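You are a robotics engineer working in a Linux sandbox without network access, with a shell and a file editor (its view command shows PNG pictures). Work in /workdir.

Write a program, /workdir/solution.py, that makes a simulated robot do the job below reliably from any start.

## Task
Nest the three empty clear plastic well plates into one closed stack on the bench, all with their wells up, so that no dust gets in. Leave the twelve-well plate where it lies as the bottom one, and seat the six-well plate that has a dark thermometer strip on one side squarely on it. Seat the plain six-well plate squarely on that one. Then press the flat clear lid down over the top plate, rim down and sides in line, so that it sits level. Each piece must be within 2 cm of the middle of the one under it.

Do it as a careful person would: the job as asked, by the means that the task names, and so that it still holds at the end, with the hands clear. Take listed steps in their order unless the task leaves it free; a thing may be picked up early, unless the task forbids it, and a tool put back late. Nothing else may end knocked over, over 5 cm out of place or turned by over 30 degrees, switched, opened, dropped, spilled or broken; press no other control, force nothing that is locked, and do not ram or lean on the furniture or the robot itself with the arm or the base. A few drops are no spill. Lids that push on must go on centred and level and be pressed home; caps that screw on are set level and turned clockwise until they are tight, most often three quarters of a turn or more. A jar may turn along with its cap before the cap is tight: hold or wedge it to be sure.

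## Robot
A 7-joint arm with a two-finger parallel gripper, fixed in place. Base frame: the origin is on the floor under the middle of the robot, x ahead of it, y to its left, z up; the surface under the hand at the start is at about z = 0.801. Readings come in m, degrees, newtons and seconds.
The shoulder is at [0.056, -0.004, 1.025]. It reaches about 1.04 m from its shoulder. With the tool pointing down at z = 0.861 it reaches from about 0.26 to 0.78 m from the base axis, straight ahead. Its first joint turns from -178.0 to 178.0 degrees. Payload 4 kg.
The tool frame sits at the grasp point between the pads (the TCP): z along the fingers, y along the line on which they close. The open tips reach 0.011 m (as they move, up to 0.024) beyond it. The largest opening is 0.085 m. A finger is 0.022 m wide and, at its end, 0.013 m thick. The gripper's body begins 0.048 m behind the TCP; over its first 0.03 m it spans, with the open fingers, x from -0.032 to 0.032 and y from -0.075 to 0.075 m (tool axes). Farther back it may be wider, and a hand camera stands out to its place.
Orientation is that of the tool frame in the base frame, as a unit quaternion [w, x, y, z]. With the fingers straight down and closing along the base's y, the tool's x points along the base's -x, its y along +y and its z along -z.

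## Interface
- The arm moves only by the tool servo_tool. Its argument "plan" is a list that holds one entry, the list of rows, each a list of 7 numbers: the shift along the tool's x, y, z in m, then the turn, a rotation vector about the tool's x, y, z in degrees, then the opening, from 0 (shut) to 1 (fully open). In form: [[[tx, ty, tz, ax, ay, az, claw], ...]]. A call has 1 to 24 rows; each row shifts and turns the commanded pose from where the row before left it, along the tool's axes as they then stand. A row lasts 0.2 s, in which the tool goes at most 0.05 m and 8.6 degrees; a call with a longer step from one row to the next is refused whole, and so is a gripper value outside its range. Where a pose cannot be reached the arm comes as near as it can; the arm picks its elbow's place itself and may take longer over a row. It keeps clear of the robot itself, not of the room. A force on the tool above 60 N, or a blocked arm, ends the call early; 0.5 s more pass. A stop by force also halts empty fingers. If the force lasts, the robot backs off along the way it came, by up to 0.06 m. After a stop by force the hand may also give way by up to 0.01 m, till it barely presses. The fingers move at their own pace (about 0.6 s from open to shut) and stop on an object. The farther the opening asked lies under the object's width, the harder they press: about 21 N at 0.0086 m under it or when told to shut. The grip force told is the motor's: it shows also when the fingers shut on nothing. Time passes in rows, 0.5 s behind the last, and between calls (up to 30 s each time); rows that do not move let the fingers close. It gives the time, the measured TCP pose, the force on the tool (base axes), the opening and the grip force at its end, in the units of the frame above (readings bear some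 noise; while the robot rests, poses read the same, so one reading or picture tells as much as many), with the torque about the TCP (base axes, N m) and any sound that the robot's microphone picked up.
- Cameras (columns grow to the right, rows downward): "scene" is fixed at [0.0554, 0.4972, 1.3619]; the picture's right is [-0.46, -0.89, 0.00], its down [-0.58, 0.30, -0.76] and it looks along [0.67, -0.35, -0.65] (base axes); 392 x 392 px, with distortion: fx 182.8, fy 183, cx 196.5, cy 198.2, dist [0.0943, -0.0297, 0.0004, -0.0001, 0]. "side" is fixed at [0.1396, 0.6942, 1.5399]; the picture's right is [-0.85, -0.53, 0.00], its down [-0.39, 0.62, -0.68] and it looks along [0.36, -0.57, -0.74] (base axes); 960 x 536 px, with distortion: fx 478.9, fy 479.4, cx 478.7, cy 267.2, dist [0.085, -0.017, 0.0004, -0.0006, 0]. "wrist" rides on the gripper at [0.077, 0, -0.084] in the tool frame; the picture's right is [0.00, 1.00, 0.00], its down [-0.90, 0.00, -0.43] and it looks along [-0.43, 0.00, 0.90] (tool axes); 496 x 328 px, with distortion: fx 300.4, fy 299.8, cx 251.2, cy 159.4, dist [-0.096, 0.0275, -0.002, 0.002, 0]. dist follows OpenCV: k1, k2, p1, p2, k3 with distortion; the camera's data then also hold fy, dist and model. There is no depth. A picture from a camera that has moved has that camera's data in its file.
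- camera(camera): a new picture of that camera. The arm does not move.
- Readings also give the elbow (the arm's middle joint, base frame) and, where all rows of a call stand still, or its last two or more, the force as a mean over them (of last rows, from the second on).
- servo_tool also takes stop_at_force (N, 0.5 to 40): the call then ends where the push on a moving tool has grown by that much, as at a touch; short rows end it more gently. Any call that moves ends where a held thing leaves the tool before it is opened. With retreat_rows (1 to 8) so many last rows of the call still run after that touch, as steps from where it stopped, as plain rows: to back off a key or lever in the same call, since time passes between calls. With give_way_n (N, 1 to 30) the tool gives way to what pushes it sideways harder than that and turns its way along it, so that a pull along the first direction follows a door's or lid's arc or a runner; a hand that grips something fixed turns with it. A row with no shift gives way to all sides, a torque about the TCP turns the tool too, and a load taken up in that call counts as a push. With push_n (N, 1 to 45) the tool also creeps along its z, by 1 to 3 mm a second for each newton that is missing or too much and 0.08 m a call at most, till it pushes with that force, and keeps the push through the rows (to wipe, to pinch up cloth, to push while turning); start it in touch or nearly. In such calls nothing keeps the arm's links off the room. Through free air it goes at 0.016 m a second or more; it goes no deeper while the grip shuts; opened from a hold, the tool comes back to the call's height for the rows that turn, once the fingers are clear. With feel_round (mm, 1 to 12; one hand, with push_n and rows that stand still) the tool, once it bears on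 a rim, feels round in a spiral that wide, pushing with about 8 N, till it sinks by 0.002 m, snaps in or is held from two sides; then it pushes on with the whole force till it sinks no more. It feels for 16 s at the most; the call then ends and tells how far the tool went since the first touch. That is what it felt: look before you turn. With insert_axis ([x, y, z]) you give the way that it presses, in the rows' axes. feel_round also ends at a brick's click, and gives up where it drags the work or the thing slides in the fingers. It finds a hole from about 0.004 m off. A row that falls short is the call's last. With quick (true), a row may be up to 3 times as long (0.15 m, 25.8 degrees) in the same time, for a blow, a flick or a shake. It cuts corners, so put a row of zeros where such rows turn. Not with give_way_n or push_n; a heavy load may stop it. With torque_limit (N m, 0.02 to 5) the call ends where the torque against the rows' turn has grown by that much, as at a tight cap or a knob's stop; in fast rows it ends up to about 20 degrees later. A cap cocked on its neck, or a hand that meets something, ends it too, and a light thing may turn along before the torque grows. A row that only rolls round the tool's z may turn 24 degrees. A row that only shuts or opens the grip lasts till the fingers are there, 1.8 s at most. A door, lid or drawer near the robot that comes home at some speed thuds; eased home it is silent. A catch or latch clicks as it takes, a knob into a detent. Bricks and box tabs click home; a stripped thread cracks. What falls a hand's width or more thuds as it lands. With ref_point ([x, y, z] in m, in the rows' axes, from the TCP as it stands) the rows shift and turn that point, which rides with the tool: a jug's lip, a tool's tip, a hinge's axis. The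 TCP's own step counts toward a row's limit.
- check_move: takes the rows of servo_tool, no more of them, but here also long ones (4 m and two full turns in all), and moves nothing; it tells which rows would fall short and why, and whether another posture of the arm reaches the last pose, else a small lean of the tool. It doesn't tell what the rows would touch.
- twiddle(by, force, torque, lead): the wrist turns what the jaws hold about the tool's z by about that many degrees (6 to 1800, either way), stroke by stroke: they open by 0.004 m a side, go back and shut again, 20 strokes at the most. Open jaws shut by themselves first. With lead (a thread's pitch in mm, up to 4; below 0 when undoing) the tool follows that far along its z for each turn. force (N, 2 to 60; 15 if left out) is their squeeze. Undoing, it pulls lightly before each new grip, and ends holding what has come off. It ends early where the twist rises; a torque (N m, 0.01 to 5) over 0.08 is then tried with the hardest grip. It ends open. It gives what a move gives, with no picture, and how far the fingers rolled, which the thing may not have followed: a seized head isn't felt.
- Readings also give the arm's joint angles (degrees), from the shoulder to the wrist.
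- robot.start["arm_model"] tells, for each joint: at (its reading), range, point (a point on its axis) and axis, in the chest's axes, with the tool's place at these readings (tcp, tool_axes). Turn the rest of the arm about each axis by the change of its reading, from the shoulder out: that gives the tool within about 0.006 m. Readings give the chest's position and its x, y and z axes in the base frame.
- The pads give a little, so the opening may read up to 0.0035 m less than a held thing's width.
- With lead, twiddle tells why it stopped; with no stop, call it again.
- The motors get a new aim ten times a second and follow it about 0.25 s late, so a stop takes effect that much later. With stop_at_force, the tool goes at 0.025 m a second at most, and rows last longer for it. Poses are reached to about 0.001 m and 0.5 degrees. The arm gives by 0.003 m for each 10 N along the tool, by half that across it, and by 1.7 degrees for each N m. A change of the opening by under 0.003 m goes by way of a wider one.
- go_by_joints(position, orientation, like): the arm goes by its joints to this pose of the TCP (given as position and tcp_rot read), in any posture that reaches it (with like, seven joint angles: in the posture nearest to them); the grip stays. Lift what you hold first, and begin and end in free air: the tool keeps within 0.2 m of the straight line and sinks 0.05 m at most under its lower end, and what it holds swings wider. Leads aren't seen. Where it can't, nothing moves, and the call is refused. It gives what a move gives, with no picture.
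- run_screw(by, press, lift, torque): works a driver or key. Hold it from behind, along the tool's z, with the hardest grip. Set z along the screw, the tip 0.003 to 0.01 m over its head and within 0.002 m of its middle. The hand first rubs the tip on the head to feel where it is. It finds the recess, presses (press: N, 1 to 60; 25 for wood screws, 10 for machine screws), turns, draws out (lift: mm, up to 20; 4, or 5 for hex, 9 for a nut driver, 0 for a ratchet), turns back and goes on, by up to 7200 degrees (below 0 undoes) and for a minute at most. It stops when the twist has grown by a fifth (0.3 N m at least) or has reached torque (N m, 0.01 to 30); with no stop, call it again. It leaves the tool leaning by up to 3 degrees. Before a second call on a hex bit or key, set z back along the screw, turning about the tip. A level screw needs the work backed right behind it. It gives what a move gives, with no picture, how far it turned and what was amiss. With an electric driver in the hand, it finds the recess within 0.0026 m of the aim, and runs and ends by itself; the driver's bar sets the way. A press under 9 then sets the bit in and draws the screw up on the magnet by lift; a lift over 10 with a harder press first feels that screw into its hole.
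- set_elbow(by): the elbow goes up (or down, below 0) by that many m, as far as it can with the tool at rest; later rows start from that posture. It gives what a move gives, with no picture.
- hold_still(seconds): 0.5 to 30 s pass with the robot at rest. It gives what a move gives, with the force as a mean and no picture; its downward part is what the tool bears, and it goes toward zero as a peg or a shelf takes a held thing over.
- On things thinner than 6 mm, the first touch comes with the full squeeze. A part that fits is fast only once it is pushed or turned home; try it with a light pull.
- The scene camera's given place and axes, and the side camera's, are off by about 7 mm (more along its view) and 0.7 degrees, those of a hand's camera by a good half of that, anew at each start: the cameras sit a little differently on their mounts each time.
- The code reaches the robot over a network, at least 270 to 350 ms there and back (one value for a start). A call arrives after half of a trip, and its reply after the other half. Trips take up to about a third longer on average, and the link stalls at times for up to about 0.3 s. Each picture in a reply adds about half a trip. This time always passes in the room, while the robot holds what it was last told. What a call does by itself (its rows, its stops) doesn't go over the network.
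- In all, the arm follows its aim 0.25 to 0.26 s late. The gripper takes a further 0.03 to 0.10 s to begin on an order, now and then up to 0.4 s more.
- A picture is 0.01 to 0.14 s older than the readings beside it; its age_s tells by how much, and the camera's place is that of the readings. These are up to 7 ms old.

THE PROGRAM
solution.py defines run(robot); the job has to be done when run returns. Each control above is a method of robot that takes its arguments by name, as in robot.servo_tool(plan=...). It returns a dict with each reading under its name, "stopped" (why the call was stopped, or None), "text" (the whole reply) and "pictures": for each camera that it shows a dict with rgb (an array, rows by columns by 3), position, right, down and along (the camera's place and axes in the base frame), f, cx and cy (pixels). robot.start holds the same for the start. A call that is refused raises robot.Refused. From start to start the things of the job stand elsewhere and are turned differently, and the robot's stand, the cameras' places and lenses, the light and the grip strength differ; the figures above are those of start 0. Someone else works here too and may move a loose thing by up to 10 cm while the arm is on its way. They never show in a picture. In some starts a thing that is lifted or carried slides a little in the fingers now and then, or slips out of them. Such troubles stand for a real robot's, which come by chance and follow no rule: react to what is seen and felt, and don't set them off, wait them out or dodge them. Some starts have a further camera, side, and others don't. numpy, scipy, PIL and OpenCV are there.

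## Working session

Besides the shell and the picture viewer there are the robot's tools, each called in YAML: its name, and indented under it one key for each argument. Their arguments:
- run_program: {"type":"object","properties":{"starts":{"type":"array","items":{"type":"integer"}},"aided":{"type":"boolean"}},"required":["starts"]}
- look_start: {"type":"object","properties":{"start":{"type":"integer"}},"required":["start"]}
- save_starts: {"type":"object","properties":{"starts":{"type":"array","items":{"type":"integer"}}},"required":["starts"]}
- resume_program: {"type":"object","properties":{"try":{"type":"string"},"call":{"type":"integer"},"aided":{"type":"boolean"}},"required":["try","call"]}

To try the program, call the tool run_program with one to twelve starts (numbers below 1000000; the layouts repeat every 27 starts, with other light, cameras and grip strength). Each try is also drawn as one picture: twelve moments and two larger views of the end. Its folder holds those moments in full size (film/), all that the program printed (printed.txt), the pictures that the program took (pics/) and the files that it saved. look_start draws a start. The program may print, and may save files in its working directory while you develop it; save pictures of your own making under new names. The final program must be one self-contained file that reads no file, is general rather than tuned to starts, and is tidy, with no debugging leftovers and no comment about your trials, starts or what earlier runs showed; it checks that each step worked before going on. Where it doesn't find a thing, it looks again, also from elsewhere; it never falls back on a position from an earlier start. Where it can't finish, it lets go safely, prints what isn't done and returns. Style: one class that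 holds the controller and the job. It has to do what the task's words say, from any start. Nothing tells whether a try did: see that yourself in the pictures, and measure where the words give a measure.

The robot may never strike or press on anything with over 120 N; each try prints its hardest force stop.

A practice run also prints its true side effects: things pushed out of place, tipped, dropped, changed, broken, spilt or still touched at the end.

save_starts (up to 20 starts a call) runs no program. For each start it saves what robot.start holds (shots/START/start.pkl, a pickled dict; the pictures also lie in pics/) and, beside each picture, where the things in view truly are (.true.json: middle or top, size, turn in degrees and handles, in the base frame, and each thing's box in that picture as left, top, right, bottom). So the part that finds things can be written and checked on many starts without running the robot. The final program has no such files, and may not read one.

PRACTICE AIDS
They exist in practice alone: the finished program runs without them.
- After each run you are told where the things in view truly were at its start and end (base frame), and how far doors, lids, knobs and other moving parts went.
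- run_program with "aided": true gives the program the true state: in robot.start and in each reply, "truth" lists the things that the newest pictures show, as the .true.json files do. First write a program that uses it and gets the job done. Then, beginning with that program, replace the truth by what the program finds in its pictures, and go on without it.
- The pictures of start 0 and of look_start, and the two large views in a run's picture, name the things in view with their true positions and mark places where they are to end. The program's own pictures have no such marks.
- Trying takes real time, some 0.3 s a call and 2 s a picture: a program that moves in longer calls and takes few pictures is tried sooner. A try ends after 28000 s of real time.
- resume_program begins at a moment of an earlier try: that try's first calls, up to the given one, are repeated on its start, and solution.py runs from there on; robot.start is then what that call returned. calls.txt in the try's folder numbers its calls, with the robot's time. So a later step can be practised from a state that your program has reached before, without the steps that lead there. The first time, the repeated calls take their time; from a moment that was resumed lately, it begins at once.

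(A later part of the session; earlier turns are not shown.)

run_program:
  starts: [0,1]
  aided: true

```text
start 0: the program crashed; ended at 104 s after 41 calls; force stops 0; side effects: none; picture: runs/017_start0/film.png
truly, at the start (base frame, m): six-well plate with thermometer strip middle [0.417, 0.5, 0.81], turned 92.0 degrees; twelve-well plate middle [0.484, 0.226, 0.81], turned 149.0 degrees; six-well plate middle [0.656, 0.168, 0.81], turned 51.0 degrees; well plate lid middle [0.645, -0.124, 0.805], turned -145.0 degrees; labeller power switch middle [0.586, 0.302, 0.839], turned to 60.0 degrees (shut 0.0, open 60.0); reset button middle [0.56, 0.328, 0.834], slid to -0.0 (shut 0.0, open 0.004); feed button middle [0.534, 0.355, 0.834], slid to -0.0 (shut 0.0, open 0.004); read button middle [0.873, -0.049, 0.814], slid to -0.0 (shut 0.0, open 0.004); apply button middle [0.507, 0.381, 0.834], slid to -0.0 (shut 0.0, open 0.004)
truly, at the end (base frame, m): six-well plate with thermometer strip middle [0.417, 0.5, 0.81], turned 92.0 degrees; twelve-well plate middle [0.484, 0.226, 0.81], turned 149.0 degrees; six-well plate middle [0.656, 0.168, 0.81], turned 51.0 degrees; well plate lid middle [0.645, -0.124, 0.805], turned -145.0 degrees; labeller power switch middle [0.586, 0.302, 0.839], turned to 60.0 degrees (shut 0.0, open 60.0); reset button middle [0.56, 0.328, 0.834], slid to -0.0 (shut 0.0, open 0.004); feed button middle [0.534, 0.355, 0.834], slid to -0.0 (shut 0.0, open 0.004); apply button middle [0.507, 0.381, 0.834], slid to -0.0 (shut 0.0, open 0.004); printer cover middle [0.608, 0.556, 1.012], turned to -0.0 degrees (shut 0.0, open 165.0); liner rewind knob middle [0.639, 0.598, 0.916], turned to 0.0 degrees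 (shut 0.0, open 360.0); label reel middle [0.694, 0.564, 1.012], turned -45.0 degrees; ribbon supply knob middle [0.605, 0.632, 1.054], turned to 0.0 degrees (shut 0.0, open 360.0); print head lever middle [0.465, 0.666, 0.994], turned to -0.0 degrees (shut 0.0, open 85.0)
truly, parts that move: labeller power switch turns from 0 (shut) to 60 (open) degrees: 60 at the start, 60 to 60 on the way, 60 at the end; reset button slides from 0 (shut) to 4 (open) mm: -0 at the start, -0 to -0 on the way, -0 at the end; feed button slides from 0 (shut) to 4 (open) mm: -0 at the start, -0 to -0 on the way, -0 at the end; read button slides from 0 (shut) to 4 (open) mm: -0 at the start, -0 to -0 on the way, -0 at the end; apply button slides from 0 (shut) to 4 (open) mm: -0 at the start, -0 to -0 on the way, -0 at the end; print head lever turns from 0 (shut) to 85 (open) degrees: -0 at the start, -0 to -0 on the way, -0 at the end; printer cover turns from 0 (shut) to 165 (open) degrees: -0 at the start, -0 to -0 on the way, -0 at the end; ribbon supply knob turns from 0 (shut) to 360 (open) degrees: 0 at the start, 0 to 0 on the way, 0 at the end
d 0.41 [ 645.9 -125.2  800.    35.6]
   hint plain 0.37 [654.2 170.5 800.   51.9]
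   hint lid 0.39 [ 644.2 -121.6  800.    35.7]
   hint lid 0.44 [419.1 499.5 800.   92.3]
   hint lid 0.26 [338.4 479.6 800.   92.1]
   hint plain 0.46 [417.9 497.8 800.   92.2]
   hint lid 0.49 [414.4 498.  800.   92.4]
   hint plain 0.35 [415.3 497.1 800.   92.3]
   hint lid 0.27 [660.2 163.8 800.   52. ]
   hint plain 0.28 [656.6 166.  800.   52.1]
   hint lid 0.53 [653.5 167.8 800.   52.1]
   hint lid 0.44 [ 645.9 -127.3  800.    35.8]
   hint plain 0.45 [653.5 167.2 800.   52.1]
   hint lid 0.54 [ 642.7 -125.7  800.    35.8]
   hint lid 0.38 [ 647.2 -119.1  800.    35.8]
   hint plain 0.53 [418.7 500.2 800.   92.1]
   hint lid 0.53 [485.7 222.2 800.  149.3]
   hint twelve 0.56 [486.1 223.8 800.  149.4]
SHORT [-0.   -0.   -0.03  0.17  0.19 -3.35] time: 103.6
position: [0.4846, 0.2258, 0.9112]
tcp_rot: [-0.001, 0.972, -0.236, 0.002]
wrist_force: [0.3, 0.2, -0.3]
moment: [0.03, 0.0, -0.04]
gripper_width: 0.0852
gripper_force: 0.1
joint angles: [65.9, 81.6, 118.5, 93.1, 100.9, -117.4, -175.2]
elbow: [0.2434, 0.374, 1.0823]
out of reach, approached as far as the arm can: row 12 (row 12: joint 6, 7 at its end (1 is at the shoulder); short by 0.004 m and 3.0 degrees)
joints allow a turn about the tool's z of: [0.0, -360.0]
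chest position: [0.0001, 0.0, 1.0249]
chest axes: [[1.0, 0.0, 0.0], [0.0, 1.0, 0.0], [0.0, 0.0, 1.0]]
Traceback (most recent call last):
  File "solution.py", line 777, in run
    s.calibrate()
    ~~~~~~~~~~~^^
  File "solution.py", line 661, in calibrate
    pose, views = self.find('twelve'), []
                  ~~~~~~~~~^^^^^^^^^^
  File "solution.py", line 640, in find
    pose = self.inspect(name, guess)
  File "solution.py", line 603, in inspect
    view = self.look_over(guess, (-0.03 * misses, 0))
  File "solution.py", line 595, in look_over
    self.travel(self.from_polar(min(radius, REACH), bearing, z, roll, 0, 0, 0))
    ~~~~~~~~~~~^^^^^^^^^^^^^^^^^^^^^^^^^^^^^^^^^^^^^^^^^^^^^^^^^^^^^^^^^^^^^^^^
  File "solution.py", line 518, in travel
    self.follow(poses, rest=2)
    ~~~~~~~~~~~^^^^^^^^^^^^^^^
  File "solution.py", line 453, in follow
    raise RuntimeError('the arm fell short of a pose')
RuntimeError: the arm fell short of a pose

start 1: the program crashed; ended at 235 s after 100 calls; force stops 0; side effects: none; picture: runs/017_start1/film.png
truly, at the start (base frame, m): six-well plate with thermometer strip middle [0.431, 0.394, 0.81], turned 161.0 degrees; twelve-well plate middle [0.204, 0.239, 0.81], turned 7.0 degrees; six-well plate middle [0.609, 0.132, 0.81], turned 122.0 degrees; well plate lid middle [0.479, -0.009, 0.805], turned -88.0 degrees
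truly, at the end (base frame, m): six-well plate with thermometer strip middle [0.431, 0.394, 0.81], turned 161.0 degrees; twelve-well plate middle [0.204, 0.239, 0.81], turned 7.0 degrees; six-well plate middle [0.609, 0.132, 0.81], turned 122.0 degrees; well plate lid middle [0.479, -0.009, 0.805], turned -88.0 degrees
truly, parts that move: apply button slides from 0 (shut) to 4 (open) mm: -0 at the start, -0 to -0 on the way, -0 at the end; feed button slides from 0 (shut) to 4 (open) mm: -0 at the start, -0 to -0 on the way, -0 at the end; reset button slides from 0 (shut) to 4 (open) mm: -0 at the start, -0 to -0 on the way, -0 at the end; labeller power switch turns from 0 (shut) to 60 (open) degrees: 60 at the start, 60 to 60 on the way, 60 at the end; printer cover turns from 0 (shut) to 165 (open) degrees: -0 at the start, -0 to -0 on the way, -0 at the end; print head lever turns from 0 (shut) to 85 (open) degrees: -0 at the start, -0 to -0 on the way, -0 at the end; ribbon supply knob turns from 0 (shut) to 360 (open) degrees: 0 at the start, 0 to 0 on the way, 0 at the end; liner rewind knob turns from 0 (shut) to 360 (open) degrees: 0 at the start, 0 to 0 on the way, 0 at the end

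   hint plain 0.44 [428.2 388.2 800.  160.8]
   hint lid 0.30 [419.  389.  800.  160.9]
   hint twelve 0.48 [199.1 231.2 800.    7.3]
   inspect twelve [('0.37', array([196.7, 240.9, 800. ,   7.1]))]
   inspect twelve [('0.35', array([197.2, 241.3, 800. ,   7.1]))]
   hint plain 0.44 [462.1 378.2 800.  160.8]
   hint plain 0.42 [604.6 126.6 800.  121.9]
   hint lid 0.30 [425.4 391.2 800.  160.8]
   hint plain 0.59 [603.4 130.5 800.  122. ]
   hint lid 0.51 [603.3 131.  800.  121.9]
   hint twelve 0.26 [191.8 240.2 800.    7.2]
   inspect twelve [('0.34', array([196.5, 240. , 800. ,   7. ]))]
   inspect twelve [('0.33', array([197.2, 240.4, 800. ,   6.5]))]
   hint lid 0.27 [470.1  -5.8 800.   93.7]
   hint plain 0.47 [425.9 389.6 800.  161.1]
   hint lid 0.30 [399.3 375.4 800.   70.8]
   hint plain 0.58 [424.5 390.7 800.  161. ]
   hint lid 0.45 [424.1 392.6 800.  161.2]
   hint plain 0.78 [602.9 130.2 800.  122.2]
   hint lid 0.47 [572.3 139.1 800.   32.4]
   hint lid 0.23 [786.8 176.7 800.  134.3]
   hint plain 0.65 [602.5 132.  800.  122.1]
   hint lid 0.49 [602.  133.5 800.  122.2]
   hint lid 0.25 [645.5  35.4 800.   32.3]
   hint plain 0.57 [461.2 380.9 800.  160.6]
   hint lid 0.42 [423.4 394.5 800.  160.5]
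   hint twelve 0.44 [194.7 238.1 800.    7. ]
   inspect twelve [('0.35', array([196.7, 240.8, 800. ,   7.3]))]
   inspect twelve [('0.31', array([197.1, 240.6, 800. ,   6.2]))]
   hint plain 0.62 [603.7 133.1 800.  121.8]
   hint plain 0.34 [423.5 399.4 800.  160.8]
   hint lid 0.33 [470.7  -7.9 800.   92.8]
   hint plain 0.50 [606.  138.3 800.  121.9]
   hint lid 0.29 [473.2  -4.4 800.   92.2]
   hint plain 0.46 [424.  392.9 800.  161.3]
   hint lid 0.39 [423.6 390.9 800.  161.6]
   hint plain 0.53 [423.6 394.2 800.  161. ]
   hint plain 0.63 [603.4 134.1 800.  122.2]
   hint lid 0.50 [602.8 134.1 800.  122.2]
   hint plain 0.40 [603.9 135.4 800.  122.2]
Traceback (most recent call last):
  File "solution.py", line 777, in run
    s.calibrate()
    ~~~~~~~~~~~^^
  File "solution.py", line 661, in calibrate
    pose, views = self.find('twelve'), []
                  ~~~~~~~~~^^^^^^^^^^
  File "solution.py", line 656, in find
    raise LookupError(f'the {TITLES[name]} was not found')
LookupError: the twelve-well plate was not found
```

```bash
cd /workdir; ls; ls src dev; cat src/a_geometry.py; cat src/b_vision.py
```

```text
dev
pics
runs
shots
solution.py
src
start0
v
dev:
base.py
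dbg.py
e1.py
e2.py
e3.py
e4.py
e5.py
e6.py
e7.py
e8.py
fit0.py
g1.py
g2.py
mont.py
off.py
t1.py
t2.py
t3.py
t4.py
t5.py
t6.py
t7.py
t8.py
vis.py
x.py

src:
a_geometry.py
b_vision.py
c_motion.py
d_find.py
e_plates.py
"""Nest three clear well plates into one stack and close it with their lid.

Lengths are in m and poses are 4 x 4 matrices in the base frame. A part's frame lies in the
middle of its foot, with x along its long sides. The clear parts are seen with the wrist camera
by the thin bright lines of their moulded edges.
"""
from collections import deque
from itertools import cycle, islice
from operator import itemgetter
from types import SimpleNamespace

import cv2
import numpy as np
from numpy.linalg import inv, norm
from scipy.fft import fft2, ifft2
from scipy.spatial.transform import Rotation

BENCH = 0.800
PLATE_HEIGHT = 0.0203
NEST_RISE = 0.018           # from the foot of a plate to the foot of the one seated on it
LID_HEIGHT = 0.009
LID_HALF_WIDTH = 0.043
JAW = 0.085
REACH = 0.70                # from the shoulder, with the tool upright
GRID, CELL = 384, 0.002     # the search grid on the bench
DOWN = np.diag([-1.0, 1.0, -1.0, 1.0])      # the tool's axes in the frame of the part under it
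TITLES = {'twelve': 'twelve-well plate', 'strip': 'six-well plate with the strip',
          'plain': 'plain six-well plate', 'lid': 'lid'}
PLANE = (0, 1, 5)                           # the freedoms of a part that lies flat


def twist(v):
    """The pose made of a shift v[:3] and a rotation vector v[3:] in radians."""
    pose = np.eye(4)
    pose[:3, :3] = cv2.Rodrigues(np.array(v[3:], float))[0]
    pose[:3, 3] = v[:3]
    return pose


def shift(x=0.0, y=0.0, z=0.0):
    return twist([x, y, z, 0, 0, 0])


def turn(x=0.0, y=0.0, z=0.0):
    return twist([0, 0, 0, *np.radians([x, y, z])])


def parts_of(pose):
    """A pose's shift and its rotation vector in degrees."""
    return np.r_[pose[:3, 3], Rotation.from_matrix(pose[:3, :3]).as_rotvec(degrees=True)]


def heading(pose):
    return np.degrees(np.arctan2(-pose[0, 1], pose[1, 1]))


def tilt(pose):
    return np.degrees(np.arccos(min(1.0, abs(pose[2, 2]))))


def level(pose, z):
    """The pose laid flat at the height z."""
    return shift(pose[0, 3], pose[1, 3], z) @ turn(z=heading(pose))


def apart(a, b):
    return norm(a[:2, 3] - b[:2, 3])


def wrap(angle, period=360):
    return (angle + period / 2) % period - period / 2


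def carry(pose, points):
    return points @ pose[:3, :3].T + pose[:3, 3]


def overlap(a, b):
    """Whether two parts would cover some of the same ground."""
    points = carry(inv(b) @ a, np.array([[x, y, 0] for x in span(0.06, 0.02) for y in span(0.04, 0.02)]))
    return bool((abs(points[:, :2]) < [0.055, 0.035]).all(1).any())


def span(reach, step):
    return np.arange(-reach, reach + step / 2, step)


# ---- the parts' edges: rows of point, tangent and outward normal (zero if seen from all sides) ----

def outline(half_x, half_y, z, sided):
    rows = []
    for axis, half, other in ((0, half_x, half_y), (1, half_y, half_x)):
        for along in np.linspace(0.004 - half, half - 0.004, int(half / 0.0015)):
            for sign in (-1, 1):
                point, tangent, normal = np.zeros((3, 3))
                point[[axis, 1 - axis, 2]] = along, sign * other, z
                tangent[axis], normal[1 - axis] = 1, sign * sided
                rows.append(np.r_[point, tangent, normal])
    return np.array(rows)


def plate_edges(columns, rows, pitch, radius):
    edges = [outline(0.0633, 0.04215, 0.0006, True), outline(0.0633, 0.04215, 0.0122, True),
             outline(0.0613, 0.04015, 0.0197, False)]
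    a = np.linspace(0, 2 * np.pi, int(2 * np.pi * radius / 0.003), endpoint=False)
    rim = np.c_[radius * np.cos(a), radius * np.sin(a), 0 * a + 0.0202, -np.sin(a), np.cos(a), np.zeros((len(a), 4))]
    for x in span((columns - 1) / 2, 1):
        edges += [rim + np.r_[x * pitch, y * pitch, np.zeros(7)] for y in span((rows - 1) / 2, 1)]
    return np.vstack(edges)


LID_SIDES = outline(0.0645, 0.0435, 0.004, True)
SIX_WELLS = plate_edges(3, 2, 0.03912, 0.018)
EDGES = {
    'twelve': plate_edges(4, 3, 0.02601, 0.01155),
    'strip': SIX_WELLS,
    'plain': SIX_WELLS,
    'lid': np.vstack([outline(0.0634, 0.0424, 0.0005, True), outline(0.0634, 0.0424, 0.0082, False),
                      outline(0.060, 0.039, 0.0094, False)]),
}


# ---- pictures ----

def sample(image, pixels):
    flat = pixels.reshape(-1, 2).astype(np.float32)
    padded = np.vstack([flat, np.zeros((-len(flat) % 256, 2), np.float32)]).reshape(-1, 256, 2)
    values = cv2.remap(image, padded, None, cv2.INTER_LINEAR, borderMode=cv2.BORDER_CONSTANT)
    return values.reshape(-1, *image.shape[2:])[:len(flat)].reshape(*pixels.shape[:-1], *image.shape[2:])


def doubled(normals):
    """Directions as vectors of twice their angle, so that opposite ones agree."""
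    x, y = normals[..., 0], normals[..., 1]
    return np.stack([x * x - y * y, 2 * x * y], -1)


def bright_lines(image):
    """The thin bright lines of a log-brightness image, as doubled normals of length up to 1."""
    soft, fine = (cv2.GaussianBlur(image, (0, 0), sigma) for sigma in (0.9, 0.6))
    xx, yy, xy = (cv2.Sobel(soft, cv2.CV_32F, *order, ksize=3) for order in ((2, 0), (0, 2), (1, 1)))
    angle = np.arctan2(-2 * xy, yy - xx) / 2
    normal = np.dstack([np.cos(angle), np.sin(angle)])
    pixels = np.dstack(np.indices(image.shape, np.float32)[::-1])
    beside = [cv2.remap(fine, pixels + side * normal, None, cv2.INTER_LINEAR, borderMode=cv2.BORDER_REPLICATE)
              for side in (-2, 2)]
    height = np.maximum(fine - np.maximum(*beside), 0)
    return doubled(normal) * (height ** 2 / (height ** 2 + 0.03 ** 2))[..., None]


def make_view(picture, mount_error):
    view = SimpleNamespace(focal=np.array([picture['f'], picture['fy']]), dist=picture['dist'],
                           centre=np.array([picture['cx'], picture['cy']]))
    axes = Rotation.from_matrix(np.c_[picture['right'], picture['down'], picture['along']])
    view.pose = twist([*picture['position'], *axes.as_rotvec()]) @ twist(mount_error)
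    grey = picture['rgb'].astype(np.float32).mean(2)
    log, box = np.log(grey + 20), np.ones((9, 9), np.uint8)
    fingers = cv2.morphologyEx(np.uint8(grey < 0.55 * np.percentile(grey, 75)), cv2.MORPH_OPEN, box)
    view.free = np.pad(np.float32(1 - cv2.dilate(fingers, box))[3:-3, 3:-3], 3)
    view.lines = bright_lines(log) * view.free[..., None]
    view.smooth = cv2.GaussianBlur(log, (0, 0), 0.6)
    view.paper = cv2.morphologyEx(cv2.medianBlur(view.smooth, 3), cv2.MORPH_CLOSE, box[:7, :7])     # without its print
    view.faint = 1 / (1 + ((view.paper - cv2.erode(view.smooth, box[:5, :5])) / 0.45) ** 4)         # away from print
    return view


def project(view, points, mount_error=(0,) * 6):
    local = carry(inv(view.pose @ twist(mount_error)), points)
    x, y = (np.clip(local[..., i] / np.maximum(local[..., 2], 1e-3), -1.3, 1.3) for i in (0, 1))
    k1, k2, p1, p2 = view.dist[:4]
    r2 = x * x + y * y
    radial = 1 + k1 * r2 + k2 * r2 * r2
    bent = [x * radial + 2 * p1 * x * y + p2 * (r2 + 2 * x * x), y * radial + p1 * (r2 + 2 * y * y) + 2 * p2 * x * y]
    return np.stack(bent, -1) * view.focal + view.centre


# ---- fitting edges to pictures ----

def shown(view, edges, pose):
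    """The edge points that face the camera, with their pixels and their normals in the picture."""
    ray = carry(inv(pose), view.pose[:3, 3]) - edges[:, :3]
    edges = edges[(edges[:, 6:] * ray).sum(1) >= 0.12 * norm(edges[:, 6:], axis=1) * norm(ray, axis=1)]
    pixels = project(view, carry(pose, edges[:, :3]))
    along = project(view, carry(pose, edges[:, :3] + 1e-3 * edges[:, 3:6])) - pixels
    along /= norm(along, axis=1, keepdims=True) + 1e-9
    return edges[:, :3], pixels, along[:, ::-1] * [-1, 1]


def score(view, edges, pose):
    """How well the picture's bright lines bear out the pose, from about 0 to 1."""
    _, pixels, normals = shown(view, edges, pose)
    seen = max(sample(view.free, pixels).sum(), 0.55 * len(pixels))
    return (sample(view.lines, pixels) * doubled(normals)).sum() / seen


def scan(view, edges, pose, changes, blur):
    """The best pose on a grid of small changes, given as values for some of a twist's six entries."""
    grid = np.stack(np.meshgrid(*changes.values(), indexing='ij'), -1).reshape(-1, len(changes))
    every = max(1, len(edges) * len(grid) // 1500000) | 1
    points, pixels, normals = (a[::every] for a in shown(view, edges, pose))
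    slopes = [(project(view, carry(pose @ twist(1e-4 * np.eye(6)[i]), points)) - pixels) / 1e-4 for i in changes]
    moved = np.float32(pixels) + np.tensordot(np.float32(grid), np.float32(slopes), 1)
    found = sample(cv2.GaussianBlur(view.lines, (0, 0), blur), moved).reshape(len(grid), -1)
    best = np.zeros(6)
    best[list(changes)] = grid[np.argmax(found @ np.float32(doubled(normals).ravel()))]
    return pose @ twist(best)


def match(view, edges, pose, reach):
    """For each edge point, the sub-pixel place of the bright line next to it, its normal and a weight."""
    points, pixels, normals = shown(view, edges, pose)
    offsets, rows = span(reach + 2, 0.25), np.arange(len(points))
    across = pixels[:, None] + offsets[:, None] * normals[:, None]
    along = (normals[:, ::-1] * [1, -1])[:, None]
    profile = sum(sample(view.smooth, across + side * along) for side in (-1.2, 0, 1.2)) / 3
    profile = cv2.GaussianBlur(profile, (7, 1), 1.4, sigmaY=0.01)
    left, middle, right, offsets = profile[:, :-16], profile[:, 8:-8], profile[:, 16:], offsets[8:-8]
    peak, last = 2 * middle - left - right, len(offsets) - 2
    best = np.argmax(np.minimum(peak, 0.25) + 0.05 * peak - 0.03 * (offsets / reach) ** 2, 1)
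    for _ in range(4):
        best = np.clip(best, 1, last)
        best += np.argmax([peak[rows, best + k] for k in (-1, 0, 1)], 0) - 1
    good = (best >= 1) & (best <= last)
    best = np.clip(best, 1, last)
    a, b, c = (peak[rows, best + k] for k in (-1, 0, 1))
    offset = offsets[best] + 0.125 * np.clip((a - c) / np.minimum(a - 2 * b + c, -1e-6), -1, 1)
    found = pixels + offset[:, None] * normals
    left, middle, right = left[rows, best], middle[rows, best], right[rows, best]
    height = middle - np.maximum(left, right)
    good &= (height > 0.012) & (sample(view.free, found) > 0.99)
    weights = np.clip(height / 0.05, 0, 1) / (1 + ((left - right) / 0.2) ** 2)
    return points[good], found[good], normals[good], weights[good]


def adjust(views, edges, poses, reach, sizes, apply):
    """One robust least-squares step. apply turns the unknowns, of these sizes, into a pose and a mount error."""
    matches = [match(view, edges, pose, reach) for view, pose in zip(views, poses)]

    def misfit(unknowns):
        pose, mount_error = apply(unknowns)
        return np.concatenate([((project(view, carry(pose, points), mount_error) - found) * normals).sum(1)
                               for view, (points, found, normals, _) in zip(views, matches)])

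    weights, step = np.concatenate([m[3] for m in matches]), np.zeros(len(sizes))
    misses = misfit(step)
    slopes = np.stack([(misfit(1e-5 * unit) - misses) / 1e-5 for unit in np.eye(len(sizes))], 1)
    for _ in range(6):
        trust = weights / (1 + ((misses + slopes @ step) / 0.5) ** 2)
        step = -np.linalg.solve(slopes.T @ (slopes * trust[:, None]) + np.diag(np.power(sizes, -2.0)),
                                slopes.T @ (trust * misses))
    return apply(step)


def refine(view, edges, pose, freedoms=range(6)):
    sizes = np.full(6, 1e-7)
    sizes[list(freedoms)] = np.repeat([0.01, 0.1], 3)[list(freedoms)]
    for reach in (2, 1.5, 1.25):
        pose, _ = adjust([view], edges, [pose], reach, sizes, lambda x: (pose @ twist(x), np.zeros(6)))
    return pose


def locate(view, edges, pose, reach=0.008, swing=0.08):
    """The pose of a part that lies near the given one, in the same plane."""
    pose = scan(view, edges, pose, {0: span(reach, 0.001), 1: span(reach, 0.001), 5: span(swing, 0.02)}, 0.8)
    return refine(view, edges, pose, PLANE)


def locate_freely(view, edges, pose, reach=0.005, heights=span(0.006, 0.0015), lean=0.04):
    """The same for a part that may also lie higher, lower or tilted."""
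    pose = scan(view, edges, pose, {0: span(reach, 0.001), 1: span(reach, 0.001), 2: heights,
                                    5: span(0.04, 0.02)}, 1.0)
    pose = scan(view, edges, pose, {0: span(0.001, 0.001), 1: span(0.001, 0.001), 2: span(0.0015, 0.0015),
                                    3: span(lean, 0.02), 4: span(lean, 0.02)}, 0.7)
    return refine(view, edges, pose)


# ---- searching a whole picture ----

def ground(view, pixels, z):
    """Where the pixels' rays meet the level z, as complex numbers x + iy."""
    rays = cv2.undistortPoints(((pixels - view.centre) / view.focal)[:, None], np.eye(3), np.array(view.dist))[:, 0]
    rays = np.c_[rays, np.ones(len(rays))] @ view.pose[:3, :3].T
    points = view.pose[:2, 3] + rays[:, :2] * (z - view.pose[2, 3]) / np.minimum(rays[:, 2:], -0.05)
    return points @ [1, 1j]


def spectrum(places, weights):
    """The Fourier transform of weights dropped at these places on the search grid."""
    grid = np.zeros((GRID, GRID), np.complex64)
    np.add.at(grid, (np.rint(places.imag / CELL).astype(int) % GRID, np.rint(places.real / CELL).astype(int) % GRID),
              weights)
    return fft2(grid)


def votes(view, field, order, z, middle):
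    """A field of edge normals (order 1) or doubled ones (order 2) in a picture, laid on the level z."""
    rows, columns = np.nonzero(norm(field, axis=2) > 0.03)
    rows, columns = np.r_[rows, 0], np.r_[columns, 0]
    values, pixels = field[rows, columns] @ [1, 1j], np.c_[columns, rows]
    angle = np.angle(values) / order
    places = ground(view, pixels, z)
    along = ground(view, pixels + np.c_[-np.sin(angle), np.cos(angle)], z) - places
    weights = abs(values) * abs(along) / CELL * np.exp(1j * order * np.angle(1j * along))
    weights[abs(places - middle) > CELL * GRID / 2 - 0.03] = 0
    return spectrum(places - middle, weights)


def tint_edges(view):
    """The sharp but faint steps in brightness on the white bench."""
    white = cv2.erode(np.uint8(view.paper > np.percentile(view.paper, 80) - 0.25), np.ones((9, 9), np.uint8))
    sharp = cv2.GaussianBlur(view.paper, (0, 0), 1.2) - cv2.GaussianBlur(view.paper, (0, 0), 5)
    slope = np.dstack(np.gradient(sharp)[::-1])
    size = norm(slope, axis=2)
    return slope * (white * view.free * size / (size ** 2 + 0.007 ** 2) / 2)[..., None]


def tint(view, pose):
    """How far the bench is a little darker inside the lid's outline than outside it, from 0 to 1."""
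    inside, outside = (project(view, carry(pose, LID_SIDES[:, :3] + d * LID_SIDES[:, 6:])) for d in (-0.008, 0.008))
    step = sample(view.paper, outside) - sample(view.paper, inside)
    white = sample(view.paper, inside) > np.percentile(view.paper, 80) - 0.3
    return np.mean(np.clip(step / 0.06, 0, 1) * (step < 0.18) * white)


def likeness(view, name, pose):
    """The score of a pose, leaning on what tells this kind of part from the others."""
    edges = EDGES[name]
    if name == 'lid':
        return score(view, edges, pose) + 0.3 * tint(view, pose)
    overall = score(view, edges, pose)
    return min(overall, 1.5 * score(view, edges[edges[:, 2] > 0.02], pose))


def spot(view, name, z, avoid=()):
    """Search a picture for one kind of part standing at the height z; gives (likeness, pose) pairs, best first."""
    edges = EDGES[name]
    top = edges[norm(edges[:, 6:], axis=1) == 0]
    middle = ground(view, view.centre[None] + [0, 40], z)[0]
    frequency = np.hypot(*np.meshgrid(*[np.fft.fftfreq(GRID)] * 2))
    narrow, wide, broad = (np.float32(np.exp(-2 * (np.pi * sigma * frequency) ** 2)) for sigma in (0.9, 1.5, 4))
    lines = votes(view, view.lines * view.faint[..., None], 2, z + top[:, 2].mean(), middle)
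    cues = [(top, top[:, 3:5] @ [1j, -1], 2, lines * (narrow - broad))]
    if name == 'lid':
        cues.append((LID_SIDES, LID_SIDES[:, 6:8] @ [1, 1j], 1, votes(view, tint_edges(view), 1, z + 0.004, middle) * wide))
    best, best_yaw = np.zeros((2, GRID, GRID))
    for yaw in range(0, 180, 4):
        spin = np.exp(1j * np.radians(yaw))
        product = sum(seen * spectrum(points[:, :2] @ [1, 1j] * spin, (normals * spin) ** order / len(points)).conj()
                      for points, normals, order, seen in cues)
        response = np.fft.fftshift(ifft2(product).real)
        best_yaw[response > best] = yaw
        best = np.maximum(best, response)
    steps = (np.arange(GRID) - GRID // 2) * CELL
    places, found = middle + steps + 1j * steps[:, None], []
    for pose in avoid:
        best[abs(places - complex(*pose[:2, 3])) < 0.065] = 0
    for _ in range(3):
        if best.max() < 0.05:
            break
        near = abs(places - places.flat[best.argmax()]) < 0.075
        rivals, trials = best * near, []
        while len(trials) < 3 and rivals.max() > 0.6 * best.max():
            place, yaw = places.flat[rivals.argmax()], best_yaw.flat[rivals.argmax()]
            rivals[abs(places - place) < 0.012] = 0
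            pose = locate(view, edges, shift(place.real, place.imag, z) @ turn(z=yaw), 0.005, 0.06)
            trials.append((likeness(view, name, pose), pose))
        fit, pose = max(trials, key=itemgetter(0))
        if not any(overlap(pose, other) for other in [*avoid, *(item[1] for item in found if item[0] > fit)]):
            found.append((fit, pose))
        best[near] = 0
    return sorted(found, key=itemgetter(0), reverse=True)


def strip_signs(view, pose):
    """For each long side of a plate: how much darker its middle is than its flanks, and how well it is seen."""
    signs, x = [], span(0.038, 0.001)
    for side in (-1, 1):
        foot, middle, head = (project(view, carry(pose, np.c_[x, 0 * x + side * 0.043, 0 * x + z]))
                              for z in (0.001, 0.0045, 0.008))
        along = (middle[-1] - middle[0]) / norm(middle[-1] - middle[0])
        height = abs((head - foot).mean(0) @ [along[1], -along[0]])
        shade = sample(view.smooth, middle)
        flanks = min(np.median(shade[x < -0.026]), np.median(shade[x > 0.026]))
        in_sight = flanks > np.percentile(view.smooth, 80) - 0.8
        signs.append((np.clip(flanks - np.percentile(shade[abs(x) < 0.019], 65), 0, 0.4),
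                      in_sight * np.clip(height - 1.8, 0, 2)))
    return np.array(signs)


def calibrate(views, edges, pose):
    """The error of the camera's given place on the hand, from several views of one plate on the bench."""
    poses = [locate_freely(view, edges, locate(view, edges, pose, 0.012), heights=span(0.009, 0.0015), lean=0.02)
             for view in views]
    mount_error = np.zeros(6)
    for reach in (1.5, 1.5, 1.25):
        pose, change = adjust(views, edges, poses, reach, np.repeat([0.004, 0.008, 0.1, 0.0005, 0.005, 1], [3, 3, 2, 1, 2, 1]),
                              lambda x: (pose @ twist(x[6:]), x[:6]))
        for view in views:
            view.pose = view.pose @ twist(change)
        poses, mount_error = [pose] * len(views), mount_error + change
    return mount_error, pose
```

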